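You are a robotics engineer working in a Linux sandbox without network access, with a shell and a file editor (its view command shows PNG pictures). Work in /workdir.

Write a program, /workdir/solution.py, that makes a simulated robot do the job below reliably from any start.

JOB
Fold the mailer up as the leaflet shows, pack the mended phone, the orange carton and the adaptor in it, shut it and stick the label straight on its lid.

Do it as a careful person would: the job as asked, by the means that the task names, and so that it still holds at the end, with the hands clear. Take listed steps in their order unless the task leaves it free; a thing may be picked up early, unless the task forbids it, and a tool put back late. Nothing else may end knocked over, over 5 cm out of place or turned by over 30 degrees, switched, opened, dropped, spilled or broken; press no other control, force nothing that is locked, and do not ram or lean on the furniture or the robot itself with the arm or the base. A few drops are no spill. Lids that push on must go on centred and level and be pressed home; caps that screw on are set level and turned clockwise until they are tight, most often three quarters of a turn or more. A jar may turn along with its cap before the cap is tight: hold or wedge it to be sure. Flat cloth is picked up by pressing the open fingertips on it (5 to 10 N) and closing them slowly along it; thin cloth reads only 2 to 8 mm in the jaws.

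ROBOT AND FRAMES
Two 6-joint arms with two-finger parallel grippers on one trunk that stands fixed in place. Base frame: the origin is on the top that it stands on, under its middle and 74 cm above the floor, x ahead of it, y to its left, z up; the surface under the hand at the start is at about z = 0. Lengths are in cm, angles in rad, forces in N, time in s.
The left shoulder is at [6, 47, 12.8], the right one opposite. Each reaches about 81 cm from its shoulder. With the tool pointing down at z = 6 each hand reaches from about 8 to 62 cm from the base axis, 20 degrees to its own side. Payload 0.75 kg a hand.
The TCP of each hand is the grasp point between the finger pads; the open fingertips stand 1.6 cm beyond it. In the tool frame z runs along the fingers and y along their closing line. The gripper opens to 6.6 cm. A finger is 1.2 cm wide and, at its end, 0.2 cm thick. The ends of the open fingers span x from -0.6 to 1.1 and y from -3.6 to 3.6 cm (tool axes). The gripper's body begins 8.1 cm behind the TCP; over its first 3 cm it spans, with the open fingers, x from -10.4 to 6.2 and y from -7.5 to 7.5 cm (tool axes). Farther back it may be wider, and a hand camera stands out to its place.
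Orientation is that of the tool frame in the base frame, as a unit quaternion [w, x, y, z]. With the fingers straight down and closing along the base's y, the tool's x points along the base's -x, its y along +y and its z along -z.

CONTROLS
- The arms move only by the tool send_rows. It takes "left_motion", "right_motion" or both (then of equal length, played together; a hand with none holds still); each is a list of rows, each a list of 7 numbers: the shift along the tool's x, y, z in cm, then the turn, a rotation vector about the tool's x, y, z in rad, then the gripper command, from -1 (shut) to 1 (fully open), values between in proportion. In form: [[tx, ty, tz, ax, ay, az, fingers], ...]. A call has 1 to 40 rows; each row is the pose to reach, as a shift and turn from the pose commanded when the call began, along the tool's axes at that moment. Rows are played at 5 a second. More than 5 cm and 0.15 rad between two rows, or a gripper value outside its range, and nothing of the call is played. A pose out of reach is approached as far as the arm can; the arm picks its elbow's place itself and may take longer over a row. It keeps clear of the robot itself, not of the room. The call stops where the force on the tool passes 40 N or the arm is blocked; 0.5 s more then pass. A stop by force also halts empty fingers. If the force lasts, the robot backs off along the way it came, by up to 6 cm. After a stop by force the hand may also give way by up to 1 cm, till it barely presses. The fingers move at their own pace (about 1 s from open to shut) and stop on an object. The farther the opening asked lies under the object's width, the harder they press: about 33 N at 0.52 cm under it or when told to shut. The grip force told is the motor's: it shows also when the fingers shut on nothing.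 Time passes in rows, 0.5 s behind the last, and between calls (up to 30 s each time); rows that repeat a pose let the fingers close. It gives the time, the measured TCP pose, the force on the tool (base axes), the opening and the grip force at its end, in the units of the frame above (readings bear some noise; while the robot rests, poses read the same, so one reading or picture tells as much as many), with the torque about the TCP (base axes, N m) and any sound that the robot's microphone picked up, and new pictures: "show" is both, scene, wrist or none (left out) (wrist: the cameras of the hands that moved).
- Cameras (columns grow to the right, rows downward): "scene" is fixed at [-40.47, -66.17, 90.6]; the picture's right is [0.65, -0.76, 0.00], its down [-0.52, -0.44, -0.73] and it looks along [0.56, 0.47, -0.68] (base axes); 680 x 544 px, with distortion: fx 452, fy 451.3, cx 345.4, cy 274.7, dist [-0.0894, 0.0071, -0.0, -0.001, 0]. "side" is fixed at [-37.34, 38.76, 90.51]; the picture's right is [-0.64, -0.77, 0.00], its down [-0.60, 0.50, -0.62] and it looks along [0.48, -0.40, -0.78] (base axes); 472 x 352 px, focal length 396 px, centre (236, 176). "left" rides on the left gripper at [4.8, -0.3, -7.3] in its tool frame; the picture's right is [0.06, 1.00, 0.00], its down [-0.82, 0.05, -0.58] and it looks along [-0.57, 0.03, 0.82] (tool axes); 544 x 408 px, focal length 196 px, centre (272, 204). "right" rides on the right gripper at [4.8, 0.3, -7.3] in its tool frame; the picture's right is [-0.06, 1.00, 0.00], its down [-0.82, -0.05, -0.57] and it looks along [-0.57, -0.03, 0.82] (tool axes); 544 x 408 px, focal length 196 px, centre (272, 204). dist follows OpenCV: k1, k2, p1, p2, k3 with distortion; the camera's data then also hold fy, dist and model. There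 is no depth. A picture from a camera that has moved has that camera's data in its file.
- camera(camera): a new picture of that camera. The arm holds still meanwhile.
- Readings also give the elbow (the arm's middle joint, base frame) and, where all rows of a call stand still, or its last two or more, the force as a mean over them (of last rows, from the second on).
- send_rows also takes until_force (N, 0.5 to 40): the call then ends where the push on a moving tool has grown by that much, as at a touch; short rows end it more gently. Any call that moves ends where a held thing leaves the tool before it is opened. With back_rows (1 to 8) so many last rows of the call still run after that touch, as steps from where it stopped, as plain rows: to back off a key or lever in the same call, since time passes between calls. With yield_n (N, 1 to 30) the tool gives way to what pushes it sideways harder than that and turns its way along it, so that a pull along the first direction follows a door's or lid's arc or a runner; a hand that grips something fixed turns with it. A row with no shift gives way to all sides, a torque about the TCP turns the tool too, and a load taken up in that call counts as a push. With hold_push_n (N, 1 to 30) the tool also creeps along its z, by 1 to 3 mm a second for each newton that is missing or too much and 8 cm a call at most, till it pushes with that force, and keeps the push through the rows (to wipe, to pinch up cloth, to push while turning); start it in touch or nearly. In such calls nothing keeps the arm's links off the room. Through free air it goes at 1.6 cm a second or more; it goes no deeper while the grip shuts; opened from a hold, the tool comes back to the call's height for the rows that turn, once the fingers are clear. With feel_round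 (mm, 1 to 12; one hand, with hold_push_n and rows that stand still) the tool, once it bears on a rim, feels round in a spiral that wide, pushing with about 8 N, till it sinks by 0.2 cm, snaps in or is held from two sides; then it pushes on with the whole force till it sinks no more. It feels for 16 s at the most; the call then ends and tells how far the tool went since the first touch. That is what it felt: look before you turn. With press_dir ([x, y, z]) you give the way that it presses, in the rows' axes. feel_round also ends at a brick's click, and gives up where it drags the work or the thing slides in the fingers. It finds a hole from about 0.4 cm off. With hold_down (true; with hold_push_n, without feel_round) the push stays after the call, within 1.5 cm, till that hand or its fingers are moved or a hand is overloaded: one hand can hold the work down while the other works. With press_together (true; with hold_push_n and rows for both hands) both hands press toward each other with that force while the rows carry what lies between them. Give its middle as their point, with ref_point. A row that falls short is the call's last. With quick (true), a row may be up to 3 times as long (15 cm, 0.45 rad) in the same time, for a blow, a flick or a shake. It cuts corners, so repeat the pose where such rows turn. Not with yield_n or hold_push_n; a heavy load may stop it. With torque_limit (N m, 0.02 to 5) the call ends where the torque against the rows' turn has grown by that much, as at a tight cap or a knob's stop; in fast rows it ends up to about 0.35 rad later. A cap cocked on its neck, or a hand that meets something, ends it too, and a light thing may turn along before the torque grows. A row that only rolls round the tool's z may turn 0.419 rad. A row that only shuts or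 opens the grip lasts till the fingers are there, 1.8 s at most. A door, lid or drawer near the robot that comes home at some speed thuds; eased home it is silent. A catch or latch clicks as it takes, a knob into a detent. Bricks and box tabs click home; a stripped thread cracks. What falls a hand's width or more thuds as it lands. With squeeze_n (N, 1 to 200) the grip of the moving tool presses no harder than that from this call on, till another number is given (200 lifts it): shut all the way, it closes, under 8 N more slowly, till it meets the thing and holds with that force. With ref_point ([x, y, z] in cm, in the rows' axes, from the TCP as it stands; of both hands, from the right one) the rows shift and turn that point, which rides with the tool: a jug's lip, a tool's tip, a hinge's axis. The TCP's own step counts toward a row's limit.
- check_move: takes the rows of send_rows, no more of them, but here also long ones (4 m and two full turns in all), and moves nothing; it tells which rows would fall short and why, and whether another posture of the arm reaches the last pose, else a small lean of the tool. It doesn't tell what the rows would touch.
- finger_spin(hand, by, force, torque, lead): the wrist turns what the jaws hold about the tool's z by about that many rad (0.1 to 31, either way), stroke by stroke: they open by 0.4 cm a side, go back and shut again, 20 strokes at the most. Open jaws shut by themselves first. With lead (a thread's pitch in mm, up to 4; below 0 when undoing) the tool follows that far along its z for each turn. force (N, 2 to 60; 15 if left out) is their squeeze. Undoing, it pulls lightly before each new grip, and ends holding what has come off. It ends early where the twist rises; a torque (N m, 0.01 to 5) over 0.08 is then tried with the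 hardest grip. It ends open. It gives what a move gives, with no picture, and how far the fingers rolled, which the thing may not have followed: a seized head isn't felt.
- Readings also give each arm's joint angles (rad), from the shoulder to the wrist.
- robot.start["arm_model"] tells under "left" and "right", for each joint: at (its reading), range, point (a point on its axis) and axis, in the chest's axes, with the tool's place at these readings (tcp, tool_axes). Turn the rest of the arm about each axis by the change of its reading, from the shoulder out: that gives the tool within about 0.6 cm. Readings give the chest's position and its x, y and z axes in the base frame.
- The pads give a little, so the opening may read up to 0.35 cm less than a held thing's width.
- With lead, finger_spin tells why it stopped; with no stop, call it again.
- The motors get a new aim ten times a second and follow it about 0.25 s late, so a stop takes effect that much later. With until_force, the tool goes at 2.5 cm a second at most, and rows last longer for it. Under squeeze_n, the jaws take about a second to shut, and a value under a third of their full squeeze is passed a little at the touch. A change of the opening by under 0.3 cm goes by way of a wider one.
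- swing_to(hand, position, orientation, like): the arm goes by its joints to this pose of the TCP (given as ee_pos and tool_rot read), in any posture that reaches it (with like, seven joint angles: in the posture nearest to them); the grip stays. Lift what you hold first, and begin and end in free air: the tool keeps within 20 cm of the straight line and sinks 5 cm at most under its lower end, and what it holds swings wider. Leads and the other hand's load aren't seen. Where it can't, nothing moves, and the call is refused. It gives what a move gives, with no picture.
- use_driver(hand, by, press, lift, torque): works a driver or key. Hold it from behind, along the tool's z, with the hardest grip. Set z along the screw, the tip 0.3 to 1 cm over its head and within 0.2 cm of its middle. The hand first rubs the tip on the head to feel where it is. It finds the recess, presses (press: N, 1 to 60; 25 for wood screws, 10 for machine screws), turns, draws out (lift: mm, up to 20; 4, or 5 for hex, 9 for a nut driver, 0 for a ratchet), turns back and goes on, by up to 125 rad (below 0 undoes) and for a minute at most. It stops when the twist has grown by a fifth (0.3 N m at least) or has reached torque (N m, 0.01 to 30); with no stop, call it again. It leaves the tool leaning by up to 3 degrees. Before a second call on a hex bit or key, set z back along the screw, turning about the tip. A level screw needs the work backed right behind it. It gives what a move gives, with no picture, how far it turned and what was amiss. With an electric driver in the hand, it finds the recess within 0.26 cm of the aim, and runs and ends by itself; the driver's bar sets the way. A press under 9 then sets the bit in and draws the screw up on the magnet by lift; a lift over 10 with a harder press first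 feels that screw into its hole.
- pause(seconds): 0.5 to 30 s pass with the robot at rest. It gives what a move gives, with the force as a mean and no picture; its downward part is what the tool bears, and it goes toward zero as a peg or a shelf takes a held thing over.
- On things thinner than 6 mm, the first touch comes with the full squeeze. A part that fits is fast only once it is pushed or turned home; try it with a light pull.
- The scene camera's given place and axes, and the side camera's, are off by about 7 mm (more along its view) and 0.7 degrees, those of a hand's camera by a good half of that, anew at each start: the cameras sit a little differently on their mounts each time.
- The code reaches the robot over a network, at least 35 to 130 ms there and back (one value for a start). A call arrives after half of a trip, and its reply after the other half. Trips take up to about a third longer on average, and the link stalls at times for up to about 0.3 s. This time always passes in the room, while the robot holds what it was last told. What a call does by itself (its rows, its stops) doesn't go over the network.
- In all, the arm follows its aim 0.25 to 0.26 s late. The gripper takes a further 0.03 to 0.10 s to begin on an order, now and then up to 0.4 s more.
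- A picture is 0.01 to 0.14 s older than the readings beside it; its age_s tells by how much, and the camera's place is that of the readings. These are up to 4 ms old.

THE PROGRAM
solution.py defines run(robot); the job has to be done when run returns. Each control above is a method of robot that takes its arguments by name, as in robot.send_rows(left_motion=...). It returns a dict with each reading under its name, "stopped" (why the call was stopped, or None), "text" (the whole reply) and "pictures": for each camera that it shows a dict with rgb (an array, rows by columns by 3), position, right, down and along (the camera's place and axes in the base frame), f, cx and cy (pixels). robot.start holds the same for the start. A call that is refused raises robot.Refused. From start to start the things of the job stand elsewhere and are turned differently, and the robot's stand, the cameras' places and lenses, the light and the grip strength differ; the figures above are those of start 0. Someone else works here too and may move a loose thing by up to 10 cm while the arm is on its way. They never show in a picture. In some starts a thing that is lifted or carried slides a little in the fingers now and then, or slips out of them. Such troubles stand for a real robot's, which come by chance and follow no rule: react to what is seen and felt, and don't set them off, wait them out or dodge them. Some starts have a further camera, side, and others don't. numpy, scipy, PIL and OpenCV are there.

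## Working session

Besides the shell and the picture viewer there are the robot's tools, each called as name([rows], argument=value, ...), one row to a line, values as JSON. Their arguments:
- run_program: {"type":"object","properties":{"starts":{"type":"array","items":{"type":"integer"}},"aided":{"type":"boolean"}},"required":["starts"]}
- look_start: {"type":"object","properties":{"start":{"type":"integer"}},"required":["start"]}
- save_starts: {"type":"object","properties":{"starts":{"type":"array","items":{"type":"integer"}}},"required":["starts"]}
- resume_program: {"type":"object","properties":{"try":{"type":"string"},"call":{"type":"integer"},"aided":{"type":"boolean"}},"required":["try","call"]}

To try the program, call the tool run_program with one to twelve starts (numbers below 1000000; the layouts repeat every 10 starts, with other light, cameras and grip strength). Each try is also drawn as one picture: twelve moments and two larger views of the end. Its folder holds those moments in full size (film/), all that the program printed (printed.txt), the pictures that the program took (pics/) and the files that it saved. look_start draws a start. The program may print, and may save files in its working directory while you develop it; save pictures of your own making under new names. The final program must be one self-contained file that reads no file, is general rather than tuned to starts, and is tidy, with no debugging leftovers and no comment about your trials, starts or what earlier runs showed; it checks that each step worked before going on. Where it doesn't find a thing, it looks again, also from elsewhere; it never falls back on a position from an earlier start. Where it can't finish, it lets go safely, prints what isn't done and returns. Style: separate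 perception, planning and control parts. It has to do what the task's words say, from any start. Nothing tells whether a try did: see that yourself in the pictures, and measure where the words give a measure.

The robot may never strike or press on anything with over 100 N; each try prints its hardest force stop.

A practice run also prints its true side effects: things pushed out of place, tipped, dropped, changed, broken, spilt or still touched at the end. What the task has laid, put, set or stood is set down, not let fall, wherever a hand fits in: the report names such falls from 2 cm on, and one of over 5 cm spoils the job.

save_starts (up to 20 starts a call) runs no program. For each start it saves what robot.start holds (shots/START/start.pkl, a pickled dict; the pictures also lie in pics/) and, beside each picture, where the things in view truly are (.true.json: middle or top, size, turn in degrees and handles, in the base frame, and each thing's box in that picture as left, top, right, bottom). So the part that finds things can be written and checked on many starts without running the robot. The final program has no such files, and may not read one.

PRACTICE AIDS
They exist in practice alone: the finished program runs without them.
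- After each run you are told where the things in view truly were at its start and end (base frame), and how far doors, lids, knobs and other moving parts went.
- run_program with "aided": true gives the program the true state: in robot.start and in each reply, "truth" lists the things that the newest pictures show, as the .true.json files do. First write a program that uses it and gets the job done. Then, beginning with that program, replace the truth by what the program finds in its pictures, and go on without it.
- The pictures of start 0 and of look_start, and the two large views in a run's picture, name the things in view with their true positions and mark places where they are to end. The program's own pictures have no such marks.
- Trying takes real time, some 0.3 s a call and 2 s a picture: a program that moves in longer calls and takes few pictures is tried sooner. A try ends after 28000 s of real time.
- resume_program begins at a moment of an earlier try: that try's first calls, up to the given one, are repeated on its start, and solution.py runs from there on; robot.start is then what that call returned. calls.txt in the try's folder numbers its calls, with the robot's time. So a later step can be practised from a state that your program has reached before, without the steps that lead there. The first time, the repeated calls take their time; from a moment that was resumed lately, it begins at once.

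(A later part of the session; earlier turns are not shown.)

run_program(starts=[123,124,127,129,133,134,137,139], aided=true)

```text
start 123: the program ran to its end; ended at 756 s after 535 calls; force stops 0; side effects: none; picture: runs/113_start123/film.png
truly, at the start (base frame, cm): mailer middle [16.6, -5.7, 0.2], turned -101.0 degrees; mended phone middle [4.4, 19.4, 0.8], turned -62.0 degrees; mailer inside top [17.0, -5.8, 0.3], turned -101.0 degrees; orange carton middle [26.3, 31.7, 0.8], turned -95.0 degrees; adaptor middle [20.0, 24.0, 1.1], turned -110.0 degrees; label middle [26.4, -45.7, 7.5], turned -69.0 degrees; mailer lid middle [35.5, -9.5, 0.2], turned to -0.0 degrees (shut 90.0, open 0.0); mailer back wall middle [26.2, -7.6, 0.2], turned to -0.0 degrees (shut 90.0, open 0.0); mailer left lid wing middle [37.9, 2.1, 0.2], turned to 0.0 degrees (shut 90.0, open 0.0); mailer tuck flap middle [44.5, -11.3, 0.2], turned to -0.0 degrees (shut 90.0, open 0.0); mailer right lid wing middle [33.2, -21.1, 0.2], turned to 0.0 degrees (shut 90.0, open 0.0); mailer left back ear middle [28.5, 4.9, 0.2], turned to 0.0 degrees (shut 90.0, open 0.0); mailer right back ear middle [23.5, -20.1, 0.2], turned to 0.0 degrees (shut 90.0, open 0.0); mailer left outer wall middle [19.4, 7.9, 0.2], turned to 0.0 degrees (shut 90.0, open 0.0); mailer left inner wall middle [20.9, 15.5, 0.2], turned to 0.0 degrees (shut 90.0, open 0.0); mailer right outer wall middle [13.9, -19.3, 0.2], turned to 0.0 degrees (shut 90.0, open 0.0)
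truly, at the end (base frame, cm): label middle [28.0, 2.7, 7.2], turned -91.0 degrees; mailer left wall top middle [27.8, 12.6, 7.3], turned to 81.8 degrees (shut 90.0, open 0.0); label feeder middle [30.0, -44.4, 3.8], turned -69.0 degrees; mailer left outer wall middle [27.8, 12.9, 3.7], turned to 89.7 degrees (shut 90.0, open 0.0); mailer left front ear middle [24.1, 12.6, 3.8], turned to 89.5 degrees (shut 90.0, open 0.0); mailer left lid wing middle [27.9, 11.6, 4.4], turned to 93.4 degrees (shut 90.0, open 0.0); mailer left inner wall middle [27.8, 12.2, 3.9], turned to 97.6 degrees (shut 90.0, open 0.0); mailer right wall top middle [27.6, -7.4, 7.3], turned to 80.0 degrees (shut 90.0, open 0.0); mailer right outer wall middle [27.6, -7.8, 3.7], turned to 89.7 degrees (shut 90.0, open 0.0); mailer right front ear middle [23.9, -7.4, 3.8], turned to 89.5 degrees (shut 90.0, open 0.0); mailer right inner wall middle [27.6, -7.0, 3.9], turned to 99.3 degrees (shut 90.0, open 0.0); mailer lid middle [27.7, 2.6, 7.0], turned to 91.2 degrees (shut 90.0, open 0.0); leaflet middle [51.8, -48.1, 13.3], turned -92.0 degrees; mailer tuck flap middle [21.8, 2.6, 3.6], turned to 88.4 degrees (shut 90.0, open 0.0); mailer front wall middle [21.2, 2.6, 3.7], turned to 84.8 degrees (shut 90.0, open 0.0); mailer back wall middle [33.8, 2.6, 3.7], turned to 91.0 degrees (shut 90.0, open 0.0)
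truly, parts that move: mailer lid turns from 90 (shut) to 0 (open) degrees: -0 at the start, -13.2 to 91.2 on the way, 91.2 at the end; mailer back wall turns from 90 (shut) to 0 (open) degrees: -0 at the start, -0 to 138.6 on the way, 91 at the end; mailer left lid wing turns from 90 (shut) to 0 (open) degrees: 0 at the start, -0.9 to 171.5 on the way, 93.4 at the end; mailer tuck flap turns from 90 (shut) to 0 (open) degrees: -0 at the start, -0 to 108.5 on the way, 88.4 at the end; mailer right lid wing turns from 90 (shut) to 0 (open) degrees: 0 at the start, 0 to 172 on the way, 90.3 at the end; mailer left back ear turns from 90 (shut) to 0 (open) degrees: 0 at the start, -7.4 to 167.2 on the way, 89.8 at the end; mailer right back ear turns from 90 (shut) to 0 (open) degrees: 0 at the start, -101.3 to 165.8 on the way, 89.6 at the end; mailer left outer wall turns from 90 (shut) to 0 (open) degrees: 0 at the start, -1.6 to 90.4 on the way, 89.7 at the end
END call 529
mended phone [3.4 1.2 1.1] -1 0 [0.3, 1.9]; orange carton [-2.1  4.1  1.1] 0 0 [0.3, 1.9]; adaptor [-1.7 -4.9  1.4] 0 0 [0.3, 2.4]; label [0.2 0.2 7.2] 90 2 [7.0, 7.4];

start 124: the program ran to its end; ended at 376 s after 265 calls; force stops 0; side effects: none; picture: runs/113_start124/film.png
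truly, at the start (base frame, cm): mailer middle [17.5, -6.2, 0.2], turned -90.0 degrees; mended phone middle [5.6, 23.2, 0.8], turned -80.0 degrees; mailer inside top [17.9, -6.2, 0.3], turned -90.0 degrees; orange carton middle [15.2, 32.7, 0.8], turned -48.0 degrees; adaptor middle [33.2, 15.6, 1.1], turned -78.0 degrees; label middle [29.4, -33.5, 7.5], turned -90.0 degrees; mailer lid middle [36.8, -6.2, 0.2], turned to -0.0 degrees (shut 90.0, open 0.0); mailer back wall middle [27.3, -6.2, 0.2], turned to -0.0 degrees (shut 90.0, open 0.0); mailer right lid wing middle [36.8, -18.0, 0.2], turned to 0.0 degrees (shut 90.0, open 0.0); mailer tuck flap middle [46.0, -6.2, 0.2], turned to -0.0 degrees (shut 90.0, open 0.0); mailer right back ear middle [27.1, -18.9, 0.2], turned to 0.0 degrees (shut 90.0, open 0.0); mailer left lid wing middle [36.8, 5.7, 0.2], turned to 0.0 degrees (shut 90.0, open 0.0); mailer left back ear middle [27.1, 6.6, 0.2], turned to 0.0 degrees (shut 90.0, open 0.0); mailer left inner wall middle [17.6, 15.5, 0.2], turned to 0.0 degrees (shut 90.0, open 0.0); mailer left wall top middle [17.6, 11.6, 0.2], turned to 0.0 degrees (shut 90.0, open 0.0); mailer left outer wall middle [17.6, 7.7, 0.2], turned to 0.0 degrees (shut 90.0, open 0.0)
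truly, at the end (base frame, cm): mailer middle [23.0, -0.4, 1.5], turned -86.0 degrees; mended phone middle [30.1, 34.0, 0.8], turned 61.0 degrees; mailer inside top [23.4, -0.3, 1.6], turned -86.0 degrees; orange carton middle [15.2, 32.7, 0.8], turned -48.0 degrees; adaptor middle [36.9, 39.7, 1.1], turned -104.0 degrees; label middle [29.4, -33.5, 7.5], turned -90.0 degrees; label feeder middle [33.2, -33.4, 3.8], turned -90.0 degrees; mailer right inner wall middle [24.5, -21.9, 1.5], turned to -0.1 degrees (shut 90.0, open 0.0); mailer left inner wall middle [21.5, 21.2, 1.6], turned to 0.0 degrees (shut 90.0, open 0.0); mailer right wall top middle [24.2, -18.1, 1.5], turned to -0.1 degrees (shut 90.0, open 0.0); mailer left wall top middle [21.8, 17.4, 1.5], turned to 0.0 degrees (shut 90.0, open 0.0); mailer right front ear middle [15.1, -13.7, 4.9], turned to -0.0 degrees (shut 90.0, open 0.0); mailer right outer wall middle [23.9, -14.2, 1.5], turned to 0.2 degrees (shut 90.0, open 0.0); mailer left outer wall middle [22.0, 13.5, 1.5], turned to 0.2 degrees (shut 90.0, open 0.0); mailer left front ear middle [13.4, 11.8, 4.9], turned to -0.0 degrees (shut 90.0, open 0.0); mailer left back ear middle [31.5, 13.0, 0.2], turned to 0.0 degrees (shut 90.0, open 0.0)
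truly, parts that move: mailer lid turns from 90 (shut) to 0 (open) degrees: -0 at the start, -1.1 to 0.4 on the way, -1.1 at the end; mailer back wall turns from 90 (shut) to 0 (open) degrees: -0 at the start, -0 to 53.2 on the way, 13.3 at the end; mailer right lid wing turns from 90 (shut) to 0 (open) degrees: 0 at the start, 0 to 0.2 on the way, 0.2 at the end; mailer tuck flap turns from 90 (shut) to 0 (open) degrees: -0 at the start, -0 to -0 on the way, 0 at the end; mailer right back ear turns from 90 (shut) to 0 (open) degrees: 0 at the start, 0 to 0.3 on the way, 0.2 at the end; mailer left lid wing turns from 90 (shut) to 0 (open) degrees: 0 at the start, 0 to 0.1 on the way, 0.1 at the end; mailer left back ear turns from 90 (shut) to 0 (open) degrees: 0 at the start, -0.6 to 0 on the way, 0 at the end; mailer left inner wall turns from 90 (shut) to 0 (open) degrees: 0 at the start, 0 to 0 on the way, 0 at the end
lift the front edge: not yet as it should be.
lift the front edge: not yet as it should be.
fold the back wall: a move ended early: out of reach.
fold the back wall: a move ended early: out of reach.
fold the back wall: a move ended early: out of reach.
fold the back wall: a move ended early: out of reach.
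GIVEN UP 4 tries did not do it
mended phone [ 9.5 33.6  0.8] 57 0 [0.0, 1.6]; orange carton [-5.4 33.4  0.8] -52 0 [0.0, 1.6]; adaptor [16.7 38.8  1.1] 72 0 [0.0, 2.1]; label [  4.  -33.6   7.5] 86 0 [7.4, 7.6];

start 127: the program ran to its end; ended at 671 s after 518 calls; force stops 0; side effects: none; picture: runs/113_start127/film.png
truly, at the start (base frame, cm): mailer middle [16.4, -10.8, 0.2], turned -92.0 degrees; mended phone middle [5.5, 20.3, 0.8], turned -87.0 degrees; mailer inside top [16.8, -10.8, 0.3], turned -92.0 degrees; orange carton middle [19.4, 35.7, 0.8], turned -118.0 degrees; adaptor middle [18.6, 23.0, 1.1], turned -79.0 degrees; label middle [24.1, -40.2, 9.0], turned -82.0 degrees; mailer lid middle [35.6, -11.3, 0.2], turned to 0.0 degrees (shut 90.0, open 0.0); mailer back wall middle [26.1, -11.1, 0.2], turned to 0.0 degrees (shut 90.0, open 0.0); mailer right lid wing middle [35.3, -23.2, 0.2], turned to 0.0 degrees (shut 90.0, open 0.0); mailer tuck flap middle [44.8, -11.6, 0.2], turned to 0.0 degrees (shut 90.0, open 0.0); mailer left lid wing middle [36.0, 0.5, 0.2], turned to 0.0 degrees (shut 90.0, open 0.0); mailer right back ear middle [25.6, -23.8, 0.2], turned to 0.0 degrees (shut 90.0, open 0.0); mailer left back ear middle [26.3, 1.7, 0.2], turned to 0.0 degrees (shut 90.0, open 0.0); mailer left inner wall middle [17.0, 10.8, 0.2], turned to 0.0 degrees (shut 90.0, open 0.0); mailer left wall top middle [16.9, 7.0, 0.2], turned to 0.0 degrees (shut 90.0, open 0.0); mailer left outer wall middle [16.7, 3.1, 0.2], turned to 0.0 degrees (shut 90.0, open 0.0)
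truly, at the end (base frame, cm): mailer middle [28.3, 2.2, 0.2], turned -89.0 degrees; mended phone middle [31.2, 3.5, 1.1], turned 0.0 degrees; mailer inside top [28.7, 2.2, 0.3], turned -89.0 degrees; orange carton middle [19.4, 35.7, 0.8], turned -118.0 degrees; adaptor middle [32.9, 41.8, 1.1], turned -101.0 degrees; label middle [24.1, -40.2, 9.0], turned -82.0 degrees; mailer left lid wing middle [33.2, 11.2, 13.5], turned to 95.1 degrees (shut 90.0, open 0.0); label feeder middle [27.4, -39.9, 3.8], turned -82.0 degrees; mailer left wall top middle [28.2, 12.2, 7.3], turned to 82.1 degrees (shut 90.0, open 0.0); mailer right lid wing middle [33.4, -6.9, 13.5], turned to 92.9 degrees (shut 90.0, open 0.0); mailer tuck flap middle [34.3, 2.2, 21.2], turned to 55.0 degrees (shut 90.0, open 0.0); mailer left outer wall middle [28.2, 12.5, 3.7], turned to 89.6 degrees (shut 90.0, open 0.0); mailer left inner wall middle [28.2, 11.8, 3.9], turned to 97.3 degrees (shut 90.0, open 0.0); mailer right wall top middle [28.4, -7.9, 7.3], turned to 80.9 degrees (shut 90.0, open 0.0); mailer lid middle [35.9, 2.2, 13.2], turned to -0.8 degrees (shut 90.0, open 0.0); mailer right outer wall middle [28.4, -8.2, 3.7], turned to 89.6 degrees (shut 90.0, open 0.0)
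truly, parts that move: mailer lid turns from 90 (shut) to 0 (open) degrees: 0 at the start, -13.5 to 1.7 on the way, -0.8 at the end; mailer back wall turns from 90 (shut) to 0 (open) degrees: 0 at the start, 0 to 138 on the way, 83.7 at the end; mailer right lid wing turns from 90 (shut) to 0 (open) degrees: 0 at the start, 0 to 172 on the way, 92.9 at the end; mailer tuck flap turns from 90 (shut) to 0 (open) degrees: 0 at the start, -0.1 to 107.7 on the way, 55 at the end; mailer left lid wing turns from 90 (shut) to 0 (open) degrees: 0 at the start, 0 to 172 on the way, 95.1 at the end; mailer right back ear turns from 90 (shut) to 0 (open) degrees: 0 at the start, -101.3 to 167.8 on the way, 89.6 at the end; mailer left back ear turns from 90 (shut) to 0 (open) degrees: 0 at the start, -6.1 to 164.9 on the way, 89.7 at the end; mailer left inner wall turns from 90 (shut) to 0 (open) degrees: 0 at the start, -0.1 to 109.5 on the way, 97.3 at the end
bring the mailer to its place for the walls: the adaptor is not in the fingers, which closed to 0.0 cm.
pack the carton: a move ended early: out of reach.
pack the carton: a move ended early: out of reach.
pack the carton: a move ended early: out of reach.
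pack the carton: a move ended early: out of reach.
GIVEN UP 4 tries did not do it
mended phone [3.2 1.4 1.1] 0 0 [0.3, 1.9]; orange carton [-8.5 33.6  0.8] 62 0 [0.0, 1.6]; adaptor [ 5.  39.7  1.1] 79 0 [0.0, 2.1]; label [ -4.1 -42.3   9. ] -82 0 [7.3, 10.6];

start 129: the program ran to its end; ended at 749 s after 535 calls; force stops 0; side effects: none; picture: runs/113_start129/film.png
truly, at the start (base frame, cm): mailer middle [24.7, -4.0, 0.2], turned -118.0 degrees; mended phone middle [6.5, 25.7, 0.8], turned -79.0 degrees; mailer inside top [25.0, -4.2, 0.3], turned -118.0 degrees; orange carton middle [30.3, 26.9, 0.8], turned -83.0 degrees; adaptor middle [19.7, 19.6, 1.1], turned -99.0 degrees; label middle [26.3, -40.2, 7.5], turned -63.0 degrees; mailer back wall middle [33.3, -8.5, 0.2], turned to -0.0 degrees (shut 90.0, open 0.0); mailer left inner wall middle [34.8, 15.1, 0.2], turned to 0.0 degrees (shut 90.0, open 0.0); mailer lid middle [41.7, -13.0, 0.2], turned to -0.0 degrees (shut 90.0, open 0.0); mailer left back ear middle [39.1, 2.8, 0.2], turned to 0.0 degrees (shut 90.0, open 0.0); mailer left wall top middle [33.0, 11.8, 0.2], turned to 0.0 degrees (shut 90.0, open 0.0); mailer left lid wing middle [47.3, -2.5, 0.2], turned to 0.0 degrees (shut 90.0, open 0.0); mailer left outer wall middle [31.2, 8.3, 0.2], turned to 0.0 degrees (shut 90.0, open 0.0); mailer right back ear middle [27.2, -19.7, 0.2], turned to 0.0 degrees (shut 90.0, open 0.0); mailer right lid wing middle [36.2, -23.5, 0.2], turned to 0.0 degrees (shut 90.0, open 0.0); mailer left front ear middle [22.2, 11.8, 0.2], turned to -0.0 degrees (shut 90.0, open 0.0)
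truly, at the end (base frame, cm): mailer middle [27.6, 2.7, 0.2], turned -89.0 degrees; label middle [27.9, 2.7, 7.2], turned -90.0 degrees; label feeder middle [29.7, -38.5, 3.8], turned -63.0 degrees; mailer left wall top middle [27.4, 12.7, 7.3], turned to 82.2 degrees (shut 90.0, open 0.0); mailer left outer wall middle [27.4, 13.0, 3.7], turned to 89.7 degrees (shut 90.0, open 0.0); mailer left front ear middle [23.7, 12.6, 3.8], turned to 89.5 degrees (shut 90.0, open 0.0); mailer left lid wing middle [27.5, 11.7, 4.4], turned to 94.8 degrees (shut 90.0, open 0.0); mailer left inner wall middle [27.4, 12.3, 3.8], turned to 97.2 degrees (shut 90.0, open 0.0); mailer right wall top middle [27.8, -7.3, 7.3], turned to 82.1 degrees (shut 90.0, open 0.0); mailer right outer wall middle [27.8, -7.7, 3.7], turned to 89.7 degrees (shut 90.0, open 0.0); mailer right front ear middle [24.1, -7.4, 3.8], turned to 89.5 degrees (shut 90.0, open 0.0); mailer right inner wall middle [27.8, -7.0, 3.8], turned to 97.3 degrees (shut 90.0, open 0.0); mailer lid middle [27.6, 2.7, 7.0], turned to 91.1 degrees (shut 90.0, open 0.0); leaflet middle [49.6, -49.1, 13.3], turned -88.0 degrees; mailer tuck flap middle [21.7, 2.6, 3.6], turned to 88.4 degrees (shut 90.0, open 0.0); mailer front wall middle [21.1, 2.6, 3.7], turned to 84.9 degrees (shut 90.0, open 0.0)
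truly, parts that move: mailer back wall turns from 90 (shut) to 0 (open) degrees: -0 at the start, -0 to 139.2 on the way, 91.1 at the end; mailer left inner wall turns from 90 (shut) to 0 (open) degrees: 0 at the start, -0.1 to 109.7 on the way, 97.2 at the end; mailer lid turns from 90 (shut) to 0 (open) degrees: -0 at the start, -14.7 to 91.2 on the way, 91.1 at the end; mailer left back ear turns from 90 (shut) to 0 (open) degrees: 0 at the start, -8.5 to 165.9 on the way, 89.6 at the end; mailer left wall top turns from 90 (shut) to 0 (open) degrees: 0 at the start, -0.1 to 92 on the way, 82.2 at the end; mailer left lid wing turns from 90 (shut) to 0 (open) degrees: 0 at the start, -0.8 to 172 on the way, 94.8 at the end; mailer left outer wall turns from 90 (shut) to 0 (open) degrees: 0 at the start, -1.3 to 90.4 on the way, 89.7 at the end; mailer right back ear turns from 90 (shut) to 0 (open) degrees: 0 at the start, -101 to 167.1 on the way, 89.6 at the end
END call 529
mended phone [3.8 0.8 1.1] 0 0 [0.3, 1.9]; orange carton [-1.8  3.9  1.1] 0 0 [0.3, 1.9]; adaptor [-1.1 -5.2  1.4] 0 0 [0.3, 2.4]; label [0.6 0.1 7.2] 89 2 [7.0, 7.4];

start 133: the program ran to its end; ended at 748 s after 535 calls; force stops 0; side effects: none; picture: runs/113_start133/film.png
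truly, at the start (base frame, cm): mailer middle [16.6, -5.7, 0.2], turned -101.0 degrees; mended phone middle [4.4, 19.4, 0.8], turned -62.0 degrees; mailer inside top [17.0, -5.8, 0.3], turned -101.0 degrees; orange carton middle [26.3, 31.7, 0.8], turned -95.0 degrees; adaptor middle [20.0, 24.0, 1.1], turned -110.0 degrees; label middle [26.4, -45.7, 7.5], turned -69.0 degrees; mailer lid middle [35.5, -9.5, 0.2], turned to -0.0 degrees (shut 90.0, open 0.0); mailer back wall middle [26.2, -7.6, 0.2], turned to -0.0 degrees (shut 90.0, open 0.0); mailer tuck flap middle [44.5, -11.3, 0.2], turned to -0.0 degrees (shut 90.0, open 0.0); mailer left lid wing middle [37.9, 2.1, 0.2], turned to 0.0 degrees (shut 90.0, open 0.0); mailer right lid wing middle [33.2, -21.1, 0.2], turned to 0.0 degrees (shut 90.0, open 0.0); mailer left back ear middle [28.5, 4.9, 0.2], turned to 0.0 degrees (shut 90.0, open 0.0); mailer right back ear middle [23.5, -20.1, 0.2], turned to 0.0 degrees (shut 90.0, open 0.0); mailer left inner wall middle [20.9, 15.5, 0.2], turned to 0.0 degrees (shut 90.0, open 0.0); mailer left wall top middle [20.2, 11.7, 0.2], turned to 0.0 degrees (shut 90.0, open 0.0); mailer left outer wall middle [19.4, 7.9, 0.2], turned to 0.0 degrees (shut 90.0, open 0.0)
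truly, at the end (base frame, cm): mailer middle [27.6, 2.9, 0.2], turned -89.0 degrees; label middle [27.8, 3.2, 7.2], turned -90.0 degrees; mailer left wall top middle [27.4, 12.9, 7.3], turned to 82.2 degrees (shut 90.0, open 0.0); label feeder middle [30.0, -44.4, 3.8], turned -69.0 degrees; mailer left outer wall middle [27.4, 13.2, 3.7], turned to 89.7 degrees (shut 90.0, open 0.0); mailer left front ear middle [23.7, 12.9, 3.9], turned to 89.9 degrees (shut 90.0, open 0.0); mailer left lid wing middle [27.6, 11.9, 4.4], turned to 95.2 degrees (shut 90.0, open 0.0); mailer left inner wall middle [27.5, 12.5, 3.8], turned to 97.1 degrees (shut 90.0, open 0.0); mailer right wall top middle [27.7, -7.1, 7.3], turned to 81.9 degrees (shut 90.0, open 0.0); mailer right outer wall middle [27.7, -7.4, 3.7], turned to 89.7 degrees (shut 90.0, open 0.0); mailer right front ear middle [23.9, -7.1, 3.9], turned to 89.9 degrees (shut 90.0, open 0.0); mailer right inner wall middle [27.7, -6.7, 3.9], turned to 97.4 degrees (shut 90.0, open 0.0); mailer lid middle [27.6, 2.9, 7.0], turned to 91.1 degrees (shut 90.0, open 0.0); leaflet middle [51.8, -48.1, 13.3], turned -92.0 degrees; mailer tuck flap middle [21.7, 2.8, 3.6], turned to 88.4 degrees (shut 90.0, open 0.0); mailer front wall middle [21.0, 2.8, 3.7], turned to 83.7 degrees (shut 90.0, open 0.0)
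truly, parts that move: mailer lid turns from 90 (shut) to 0 (open) degrees: -0 at the start, -13.2 to 91.2 on the way, 91.1 at the end; mailer back wall turns from 90 (shut) to 0 (open) degrees: -0 at the start, -0 to 138.7 on the way, 91.1 at the end; mailer tuck flap turns from 90 (shut) to 0 (open) degrees: -0 at the start, -0 to 108.7 on the way, 88.4 at the end; mailer left lid wing turns from 90 (shut) to 0 (open) degrees: 0 at the start, 0 to 172 on the way, 95.2 at the end; mailer right lid wing turns from 90 (shut) to 0 (open) degrees: 0 at the start, 0 to 172 on the way, 89.8 at the end; mailer left back ear turns from 90 (shut) to 0 (open) degrees: 0 at the start, -7.5 to 166.9 on the way, 89.7 at the end; mailer right back ear turns from 90 (shut) to 0 (open) degrees: 0 at the start, -101.2 to 167.1 on the way, 89.7 at the end; mailer left inner wall turns from 90 (shut) to 0 (open) degrees: 0 at the start, -0.1 to 110.2 on the way, 97.1 at the end
END call 529
mended phone [3.5 1.2 1.1] 1 0 [0.3, 1.9]; orange carton [-2.1  4.   1.1] 0 0 [0.3, 1.9]; adaptor [-1.6 -4.8  1.4] 0 0 [0.3, 2.4]; label [0.1 0.5 7.2] 90 2 [7.0, 7.4];

start 134: the program ran to its end; ended at 838 s after 583 calls; force stops 0; side effects: none; picture: runs/113_start134/film.png
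truly, at the start (base frame, cm): mailer middle [17.5, -6.2, 0.2], turned -90.0 degrees; mended phone middle [5.6, 23.2, 0.8], turned -80.0 degrees; mailer inside top [17.9, -6.2, 0.3], turned -90.0 degrees; orange carton middle [15.2, 32.7, 0.8], turned -48.0 degrees; adaptor middle [33.2, 15.6, 1.1], turned -78.0 degrees; label middle [29.4, -33.5, 7.5], turned -90.0 degrees; mailer lid middle [36.8, -6.2, 0.2], turned to -0.0 degrees (shut 90.0, open 0.0); mailer back wall middle [27.3, -6.2, 0.2], turned to -0.0 degrees (shut 90.0, open 0.0); mailer tuck flap middle [46.0, -6.2, 0.2], turned to -0.0 degrees (shut 90.0, open 0.0); mailer left lid wing middle [36.8, 5.7, 0.2], turned to 0.0 degrees (shut 90.0, open 0.0); mailer right lid wing middle [36.8, -18.0, 0.2], turned to 0.0 degrees (shut 90.0, open 0.0); mailer left back ear middle [27.1, 6.6, 0.2], turned to 0.0 degrees (shut 90.0, open 0.0); mailer right back ear middle [27.1, -18.9, 0.2], turned to 0.0 degrees (shut 90.0, open 0.0); mailer left inner wall middle [17.6, 15.5, 0.2], turned to 0.0 degrees (shut 90.0, open 0.0); mailer left wall top middle [17.6, 11.6, 0.2], turned to 0.0 degrees (shut 90.0, open 0.0); mailer left outer wall middle [17.6, 7.7, 0.2], turned to 0.0 degrees (shut 90.0, open 0.0)
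truly, at the end (base frame, cm): mailer middle [27.7, 2.2, 0.2], turned -89.0 degrees; label middle [28.0, 2.3, 7.2], turned -90.0 degrees; label feeder middle [33.2, -33.4, 3.8], turned -90.0 degrees; mailer left wall top middle [27.6, 12.2, 7.3], turned to 81.6 degrees (shut 90.0, open 0.0); mailer left outer wall middle [27.6, 12.5, 3.7], turned to 89.7 degrees (shut 90.0, open 0.0); mailer left lid wing middle [27.7, 11.1, 4.4], turned to 95.3 degrees (shut 90.0, open 0.0); mailer left inner wall middle [27.6, 11.8, 3.9], turned to 97.7 degrees (shut 90.0, open 0.0); mailer right wall top middle [27.8, -7.8, 7.3], turned to 84.2 degrees (shut 90.0, open 0.0); mailer right outer wall middle [27.8, -8.2, 3.7], turned to 89.6 degrees (shut 90.0, open 0.0); mailer right front ear middle [24.1, -7.9, 3.8], turned to 89.5 degrees (shut 90.0, open 0.0); mailer right inner wall middle [27.8, -7.5, 3.8], turned to 95.2 degrees (shut 90.0, open 0.0); mailer lid middle [27.7, 2.2, 7.0], turned to 91.1 degrees (shut 90.0, open 0.0); leaflet middle [51.1, -49.6, 13.3], turned -92.0 degrees; mailer tuck flap middle [21.8, 2.1, 3.6], turned to 88.4 degrees (shut 90.0, open 0.0); mailer front wall middle [21.2, 2.1, 3.7], turned to 85.1 degrees (shut 90.0, open 0.0); mailer back wall middle [33.8, 2.2, 3.7], turned to 91.1 degrees (shut 90.0, open 0.0)
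truly, parts that move: mailer lid turns from 90 (shut) to 0 (open) degrees: -0 at the start, -14.2 to 91.2 on the way, 91.1 at the end; mailer back wall turns from 90 (shut) to 0 (open) degrees: -0 at the start, -0 to 138.5 on the way, 91.1 at the end; mailer tuck flap turns from 90 (shut) to 0 (open) degrees: -0 at the start, -0 to 107.6 on the way, 88.4 at the end; mailer left lid wing turns from 90 (shut) to 0 (open) degrees: 0 at the start, 0 to 172 on the way, 95.3 at the end; mailer right lid wing turns from 90 (shut) to 0 (open) degrees: 0 at the start, 0 to 172 on the way, 89.9 at the end; mailer left back ear turns from 90 (shut) to 0 (open) degrees: 0 at the start, -7.2 to 167.7 on the way, 89.6 at the end; mailer right back ear turns from 90 (shut) to 0 (open) degrees: 0 at the start, -107.8 to 170.6 on the way, 89.8 at the end; mailer left inner wall turns from 90 (shut) to 0 (open) degrees: 0 at the start, 0 to 110.3 on the way, 97.7 at the end
prop the back wall: the right hand cannot reach [34.  -8.8  3.9].
While standing back: the right hand cannot reach [34.8 -8.4  5.9].
END call 577
mended phone [3.6 1.  1.1] 1 0 [0.3, 1.9]; orange carton [-1.9  3.9  1.1] 1 0 [0.3, 1.9]; adaptor [-1.7 -5.5  1.4] 0 0 [0.3, 2.4]; label [ 0.2 -0.1  7.2] 90 2 [7.0, 7.4];

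start 137: the program ran to its end; ended at 694 s after 513 calls; force stops 0; side effects: none; picture: runs/113_start137/film.png
truly, at the start (base frame, cm): mailer middle [16.4, -10.8, 0.2], turned -92.0 degrees; mended phone middle [5.5, 20.3, 0.8], turned -87.0 degrees; mailer inside top [16.8, -10.8, 0.3], turned -92.0 degrees; orange carton middle [19.4, 35.7, 0.8], turned -118.0 degrees; adaptor middle [18.6, 23.0, 1.1], turned -79.0 degrees; label middle [24.1, -40.2, 9.0], turned -82.0 degrees; mailer lid middle [35.6, -11.3, 0.2], turned to 0.0 degrees (shut 90.0, open 0.0); mailer back wall middle [26.1, -11.1, 0.2], turned to 0.0 degrees (shut 90.0, open 0.0); mailer left lid wing middle [36.0, 0.5, 0.2], turned to 0.0 degrees (shut 90.0, open 0.0); mailer left back ear middle [26.3, 1.7, 0.2], turned to 0.0 degrees (shut 90.0, open 0.0); mailer right lid wing middle [35.3, -23.2, 0.2], turned to 0.0 degrees (shut 90.0, open 0.0); mailer tuck flap middle [44.8, -11.6, 0.2], turned to 0.0 degrees (shut 90.0, open 0.0); mailer right back ear middle [25.6, -23.8, 0.2], turned to 0.0 degrees (shut 90.0, open 0.0); mailer left inner wall middle [17.0, 10.8, 0.2], turned to 0.0 degrees (shut 90.0, open 0.0); mailer left wall top middle [16.9, 7.0, 0.2], turned to 0.0 degrees (shut 90.0, open 0.0); mailer left outer wall middle [16.7, 3.1, 0.2], turned to 0.0 degrees (shut 90.0, open 0.0)
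truly, at the end (base frame, cm): mailer middle [28.3, 2.2, 0.2], turned -89.0 degrees; mended phone middle [31.3, 3.5, 1.1], turned 0.0 degrees; mailer inside top [28.7, 2.2, 0.3], turned -89.0 degrees; orange carton middle [19.4, 35.7, 0.8], turned -118.0 degrees; adaptor middle [33.3, 41.9, 1.1], turned -100.0 degrees; label middle [24.1, -40.2, 9.0], turned -82.0 degrees; mailer left lid wing middle [33.2, 11.2, 13.5], turned to 95.5 degrees (shut 90.0, open 0.0); label feeder middle [27.4, -39.9, 3.8], turned -82.0 degrees; mailer left wall top middle [28.1, 12.2, 7.3], turned to 81.8 degrees (shut 90.0, open 0.0); mailer right lid wing middle [33.4, -6.8, 13.5], turned to 94.0 degrees (shut 90.0, open 0.0); mailer tuck flap middle [34.3, 2.2, 21.3], turned to 54.4 degrees (shut 90.0, open 0.0); mailer left outer wall middle [28.1, 12.5, 3.7], turned to 89.6 degrees (shut 90.0, open 0.0); mailer right wall top middle [28.4, -7.9, 7.3], turned to 79.9 degrees (shut 90.0, open 0.0); mailer left inner wall middle [28.1, 11.8, 3.9], turned to 97.6 degrees (shut 90.0, open 0.0); mailer lid middle [36.0, 2.3, 13.2], turned to -0.9 degrees (shut 90.0, open 0.0); mailer right outer wall middle [28.4, -8.2, 3.7], turned to 89.6 degrees (shut 90.0, open 0.0)
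truly, parts that move: mailer lid turns from 90 (shut) to 0 (open) degrees: 0 at the start, -14.1 to 1.2 on the way, -0.9 at the end; mailer back wall turns from 90 (shut) to 0 (open) degrees: 0 at the start, 0 to 138.5 on the way, 83.7 at the end; mailer left lid wing turns from 90 (shut) to 0 (open) degrees: 0 at the start, 0 to 172 on the way, 95.5 at the end; mailer left back ear turns from 90 (shut) to 0 (open) degrees: 0 at the start, -7.3 to 165.6 on the way, 89.8 at the end; mailer right lid wing turns from 90 (shut) to 0 (open) degrees: 0 at the start, 0 to 172 on the way, 94 at the end; mailer tuck flap turns from 90 (shut) to 0 (open) degrees: 0 at the start, -0.1 to 107.2 on the way, 54.4 at the end; mailer right back ear turns from 90 (shut) to 0 (open) degrees: 0 at the start, -101.1 to 167.6 on the way, 89.5 at the end; mailer left inner wall turns from 90 (shut) to 0 (open) degrees: 0 at the start, -0.1 to 109.7 on the way, 97.6 at the end
roll the left side over: not yet as it should be.
pack the carton: a move ended early: out of reach.
pack the carton: a move ended early: out of reach.
pack the carton: a move ended early: out of reach.
pack the carton: a move ended early: out of reach.
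GIVEN UP 4 tries did not do it
mended phone [3.4 1.3 1.1] 0 0 [0.3, 1.9]; orange carton [-8.2 33.6  0.8] 62 0 [0.0, 1.6]; adaptor [ 5.7 39.7  1.1] 80 0 [0.0, 2.1]; label [ -4.1 -42.3   9. ] -82 0 [7.3, 10.6];

start 139: the program ran to its end; ended at 741 s after 538 calls; force stops 0; side effects: none; picture: runs/113_start139/film.png
truly, at the start (base frame, cm): mailer middle [24.7, -4.0, 0.2], turned -118.0 degrees; mended phone middle [6.5, 25.7, 0.8], turned -79.0 degrees; mailer inside top [25.0, -4.2, 0.3], turned -118.0 degrees; orange carton middle [30.3, 26.9, 0.8], turned -83.0 degrees; adaptor middle [19.7, 19.6, 1.1], turned -99.0 degrees; label middle [26.3, -40.2, 7.5], turned -63.0 degrees; mailer back wall middle [33.3, -8.5, 0.2], turned to -0.0 degrees (shut 90.0, open 0.0); mailer lid middle [41.7, -13.0, 0.2], turned to -0.0 degrees (shut 90.0, open 0.0); mailer right back ear middle [27.2, -19.7, 0.2], turned to 0.0 degrees (shut 90.0, open 0.0); mailer left inner wall middle [34.8, 15.1, 0.2], turned to 0.0 degrees (shut 90.0, open 0.0); mailer right lid wing middle [36.2, -23.5, 0.2], turned to 0.0 degrees (shut 90.0, open 0.0); mailer left wall top middle [33.0, 11.8, 0.2], turned to 0.0 degrees (shut 90.0, open 0.0); mailer left back ear middle [39.1, 2.8, 0.2], turned to 0.0 degrees (shut 90.0, open 0.0); mailer left lid wing middle [47.3, -2.5, 0.2], turned to 0.0 degrees (shut 90.0, open 0.0); mailer right outer wall middle [18.2, -16.2, 0.2], turned to 0.0 degrees (shut 90.0, open 0.0); mailer left outer wall middle [31.2, 8.3, 0.2], turned to 0.0 degrees (shut 90.0, open 0.0)
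truly, at the end (base frame, cm): mailer middle [28.0, 2.3, 0.2], turned -90.0 degrees; label middle [28.4, 2.3, 7.2], turned -91.0 degrees; label feeder middle [29.7, -38.5, 3.8], turned -63.0 degrees; mailer left wall top middle [28.0, 12.3, 7.3], turned to 80.8 degrees (shut 90.0, open 0.0); mailer left outer wall middle [28.0, 12.6, 3.7], turned to 89.7 degrees (shut 90.0, open 0.0); mailer left front ear middle [24.2, 12.3, 3.9], turned to 89.6 degrees (shut 90.0, open 0.0); mailer left lid wing middle [28.1, 11.3, 4.4], turned to 94.1 degrees (shut 90.0, open 0.0); mailer left inner wall middle [28.0, 11.9, 3.9], turned to 98.6 degrees (shut 90.0, open 0.0); mailer right wall top middle [28.0, -7.7, 7.3], turned to 81.1 degrees (shut 90.0, open 0.0); mailer right outer wall middle [28.0, -8.1, 3.7], turned to 89.7 degrees (shut 90.0, open 0.0); mailer right front ear middle [24.2, -7.7, 3.9], turned to 89.6 degrees (shut 90.0, open 0.0); mailer right inner wall middle [28.0, -7.4, 3.9], turned to 98.2 degrees (shut 90.0, open 0.0); mailer lid middle [28.1, 2.3, 7.0], turned to 91.4 degrees (shut 90.0, open 0.0); leaflet middle [49.6, -49.1, 13.3], turned -88.0 degrees; mailer tuck flap middle [22.1, 2.3, 3.6], turned to 88.0 degrees (shut 90.0, open 0.0); mailer front wall middle [21.5, 2.3, 3.7], turned to 83.7 degrees (shut 90.0, open 0.0)
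truly, parts that move: mailer back wall turns from 90 (shut) to 0 (open) degrees: -0 at the start, -0 to 139 on the way, 90.8 at the end; mailer lid turns from 90 (shut) to 0 (open) degrees: -0 at the start, -14.5 to 91.5 on the way, 91.4 at the end; mailer right back ear turns from 90 (shut) to 0 (open) degrees: 0 at the start, -101.1 to 165.8 on the way, 89.6 at the end; mailer left inner wall turns from 90 (shut) to 0 (open) degrees: 0 at the start, 0 to 110.3 on the way, 98.6 at the end; mailer right lid wing turns from 90 (shut) to 0 (open) degrees: 0 at the start, 0 to 170.1 on the way, 89.3 at the end; mailer left wall top turns from 90 (shut) to 0 (open) degrees: 0 at the start, -0.1 to 88.3 on the way, 80.8 at the end; mailer left back ear turns from 90 (shut) to 0 (open) degrees: 0 at the start, -8.2 to 168.6 on the way, 89.6 at the end; mailer left lid wing turns from 90 (shut) to 0 (open) degrees: 0 at the start, 0 to 172 on the way, 94.1 at the end
END call 532
mended phone [3.9 1.2 1.1] 0 0 [0.3, 1.9]; orange carton [-1.7  3.9  1.1] -1 0 [0.3, 1.9]; adaptor [-1.3 -5.   1.4] -1 0 [0.3, 2.4]; label [0.7 0.1 7.2] 89 2 [7.0, 7.4];
```

```bash
cd /workdir; sed -n '/## 19/,$p' runs/113_start127/log.txt | cut -c1-260; echo; sed -n '/## 1 /,$p' runs/113_start124/log.txt | cut -c1-260; echo; sed -n '/## 6 /,/## 7/p' runs/113_start134/log.txt | cut -c1-260;  sed -n '/## 9 /,/## 10/p' runs/113_start137/log.txt | cut -c1-260
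```

```text
## 19 pack the carton c462 614s
   >> call 464 left hand out of reach, approached as far as the arm can: row 2 (row 2: the arm would meet the robot's body; short by 1.0 cm and 0.0 rad)
pack the carton: a move ended early: out of reach.
  c476 [28.3  2.2] 1 t0   [s12] ERR [-0.25 -0.08] -0.8 topR+5 innerR-6
   >> call 478 left hand out of reach, approached as far as the arm can: row 2 (row 2: the arm would meet the robot's body; short by 1.0 cm and 0.0 rad)
pack the carton: a move ended early: out of reach.
  c490 [28.3  2.2] 1 t0   [s12] ERR [-0.23 -0.08] -0.8 topR+5 innerR-6
   >> call 492 left hand out of reach, approached as far as the arm can: row 2 (row 2: the arm would meet the robot's body; short by 0.8 cm and 0.0 rad)
pack the carton: a move ended early: out of reach.
  c504 [28.3  2.2] 1 t0   [s11] ERR [-0.25 -0.08] -0.8 topR+5 innerR-6
   >> call 506 left hand out of reach, approached as far as the arm can: row 2 (row 2: the arm would meet the robot's body; short by 1.0 cm and 0.0 rad)
pack the carton: a move ended early: out of reach.
  c518 [28.3  2.2] 1 t0   [s12] ERR [-0.25 -0.08] -0.8 topR+5 innerR-6
GIVEN UP 4 tries did not do it
mended phone [3.2 1.4 1.1] 0 0 [0.3, 1.9]; orange carton [-8.5 33.6  0.8] 62 0 [0.0, 1.6]; adaptor [ 5.  39.7  1.1] 79 0 [0.0, 2.1]; label [ -4.1 -42.3   9. ] -82 0 [7.3, 10.6]; 

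## 1 bring the mailer to its pl c40 53s
   phone (array([ 5.8, 23.3,  0.8]), 11) ERR [0.23 0.07] 1 [0.86 1.  ]
   adaptor (array([32.5, 15.5,  1. ]), 13) ERR [-0.75 -0.13] 1 [0.89 1.  ]
  c68 [17.5 -6.2] 0 t0   [t2] ERR [0.26 0.26] -0.0 
  c76 [22.9 -1. ] 5 t0   [t2] ERR [0.11 0.16] -0.4 
## 2 lift the front edge c76 121s
  c85 [22.8 -1. ] 5 t0   [t2] ERR [0.24 0.16] -0.2 
  c99 [22.9 -0.9] 4 t0   [t2] ERR [0.15 0.28] 0.6 
lift the front edge: not yet as it should be.
  c109 [22.9 -0.9] 4 t0   [s3] ERR [0.08 0.22] 0.4 front+5
  c118 [22.9 -0.8] 4 t0   [t2] ERR [0.12 0.19] 0.5 
  c132 [22.9 -0.7] 4 t0   [t2] ERR [0.13 0.25] 0.2 
lift the front edge: not yet as it should be.
  c142 [22.9 -0.7] 4 t0   [s3] ERR [0.09 0.18] 0.2 
  c151 [22.9 -0.7] 4 t0   [t2] ERR [0.13 0.27] 0.3 
  c165 [22.83 -0.41] 4 t13 back=13 outerR=3 base=14  [t2] ERR [0.22 0.22] -0.1 
## 3 crease the front wall c165 234s
  c178 [22.8 -0.4] 4 t0 front=27  [t2] ERR [0.28 0.21] 0.2 
## 4 fold the back wall c178 250s
  c184 [22.9  -0.31] 4 t14 base=15  [t4] ERR [0.25 0.2 ] -0.0 
   >> call 188 right hand out of reach, approached as far as the arm can: row 1 (row 1: the arm would meet the robot's body; short by 3.0 cm and 0.14 rad)
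fold the back wall: a move ended early: out of reach.
  c200 [22.83 -0.31] 4 t13   [s3] ERR [0.23 0.15] -0.0 
  c206 [22.83 -0.31] 4 t13   [t4] ERR [0.26 0.04] 0.0 
   >> call 210 right hand out of reach, approached as far as the arm can: row 1 (row 1: the arm would meet the robot's body; short by 3.0 cm and 0.14 rad)
fold the back wall: a move ended early: out of reach.
  c222 [22.83 -0.31] 4 t13   [s3] ERR [0.22 0.13] 0.0 
  c228 [22.83 -0.31] 4 t13   [t4] ERR [0.26 0.05] 0.0 
   >> call 231 right hand out of reach, approached as far as the arm can: row 2 (row 2: the arm would meet the robot's body; short by 0.3 cm and 0.0 rad)
fold the back wall: a move ended early: out of reach.
  c243 [22.85 -0.31] 4 t13 front=24  [s3] ERR [0.19 0.13] 0.0 
  c249 [22.85 -0.31] 4 t13   [t4] ERR [0.2  0.05] 0.0 
   >> call 253 right hand out of reach, approached as far as the arm can: row 1 (row 1: the arm would meet the robot's body; short by 3.2 cm and 0.14 rad)
fold the back wall: a move ended early: out of reach.
  c265 [22.85 -0.41] 4 t13   [s3] ERR [0.16 0.18] 0.1 
GIVEN UP 4 tries did not do it
mended phone [ 9.5 33.6  0.8] 57 0 [0.0, 1.6]; orange carton [-5.4 33.4  0.8] -52 0 [0.0, 1.6]; adaptor [16.7 38.8  1.1] 72 0 [0.0, 2.1]; label [  4.  -33.6   7.5] 86 0 [7.4, 7.6]; 

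## 6 prop the back wall c158 223s
  c168 [24.6 -0.9] 8 t0 front=86  [t10] ERR [ 0.06 -0.08] 0.5 
  c173 [23.4 -1. ] 7 t1   [t10] ERR [ 0.07 -0.06] 0.1 
  c179 [23.3 -0.8] 6 t0   [t10] ERR [0.03 0.12] 0.6 
prop the back wall: the right hand cannot reach [34.  -8.8  3.9].
While standing back: the right hand cannot reach [34.8 -8.4  5.9].
  c189 [23.3 -0.8] 7 t0 back=83 backearR=-95  [s10] ERR [ 0.13 -0.06] -0.3 backearR+97
  c196 [23.3 -0.8] 7 t0   [t10] ERR [ 0.11 -0.06] -0.3 backearR+97
  c201 [23.2 -0.9] 6 t0   [t10] ERR [ 0.07 -0.05] 0.3 backearR+97
  c207 [23.2 -0.8] 6 t0 backearR=-58  [t10] ERR [0.09 0.06] 0.4 backearR+61
  c216 [23.3 -0.7] 7 t0 backearR=-87  [t10] ERR [0.09 0.14] 0.1 
## 7 turn the left back ear in c216 324s
## 9 roll the left side over c221 322s
  c232 [24.2 -5.6] 4 t1 back=80 innerL=3 topL=3 outerL=5  [t7] ERR [-0.37  0.15] -0.3 
  c237 [24.2 -5.6] 4 t0 back=84 front=92  [t7] ERR [-0.39  0.17] -0.4 
  c244 [24.2 -5.6] 4 t0 innerL=10 topL=46 outerL=90 front=87  [t6] ERR [-0.34  0.03] -0.2 
   >> call 245 stopped in row 15 (left hand): the held thing left the tool; the commanded pose is now the measured one [[2.4, -11.1, 0.8], [4.9, 12.0, 21.6]] -> [[-0.3, 3.1, -0.3], [0.5, 1.1, 0.6]]
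  c250 [25.  -6.2] 0 t0 innerL=53 topL=90 front=84  [t6] ERR [-0.57  0.06] 0.2 innerL+7 topL-6
  c263 [24.9 -6.3] 1 t1 backearL=88 innerL=56 topL=52 outerL=51  [t6] ERR [-0.51  0.07] -0.0 innerL+52 topL+51 outerL+39
roll the left side over: not yet as it should be.
  c271 [24.9 -6.3] 1 t1 back=80 backearR=-56  [s7] ERR [-0.39  0.07] -0.1 
  c280 [24.8 -6.7] 2 t0 back=83 innerL=81 topL=70 outerL=88  [t6] ERR [-0.48  0.15] -0.3 innerL-15 topL+14
   >> call 285 heard: click, click
  c291 [24.8 -6.6] 2 t0 innerL=97 topL=82  [t7] ERR [-0.46  0.  ] 0.1 innerL-6
## 10 bring the mailer to its pl c291 402s
```

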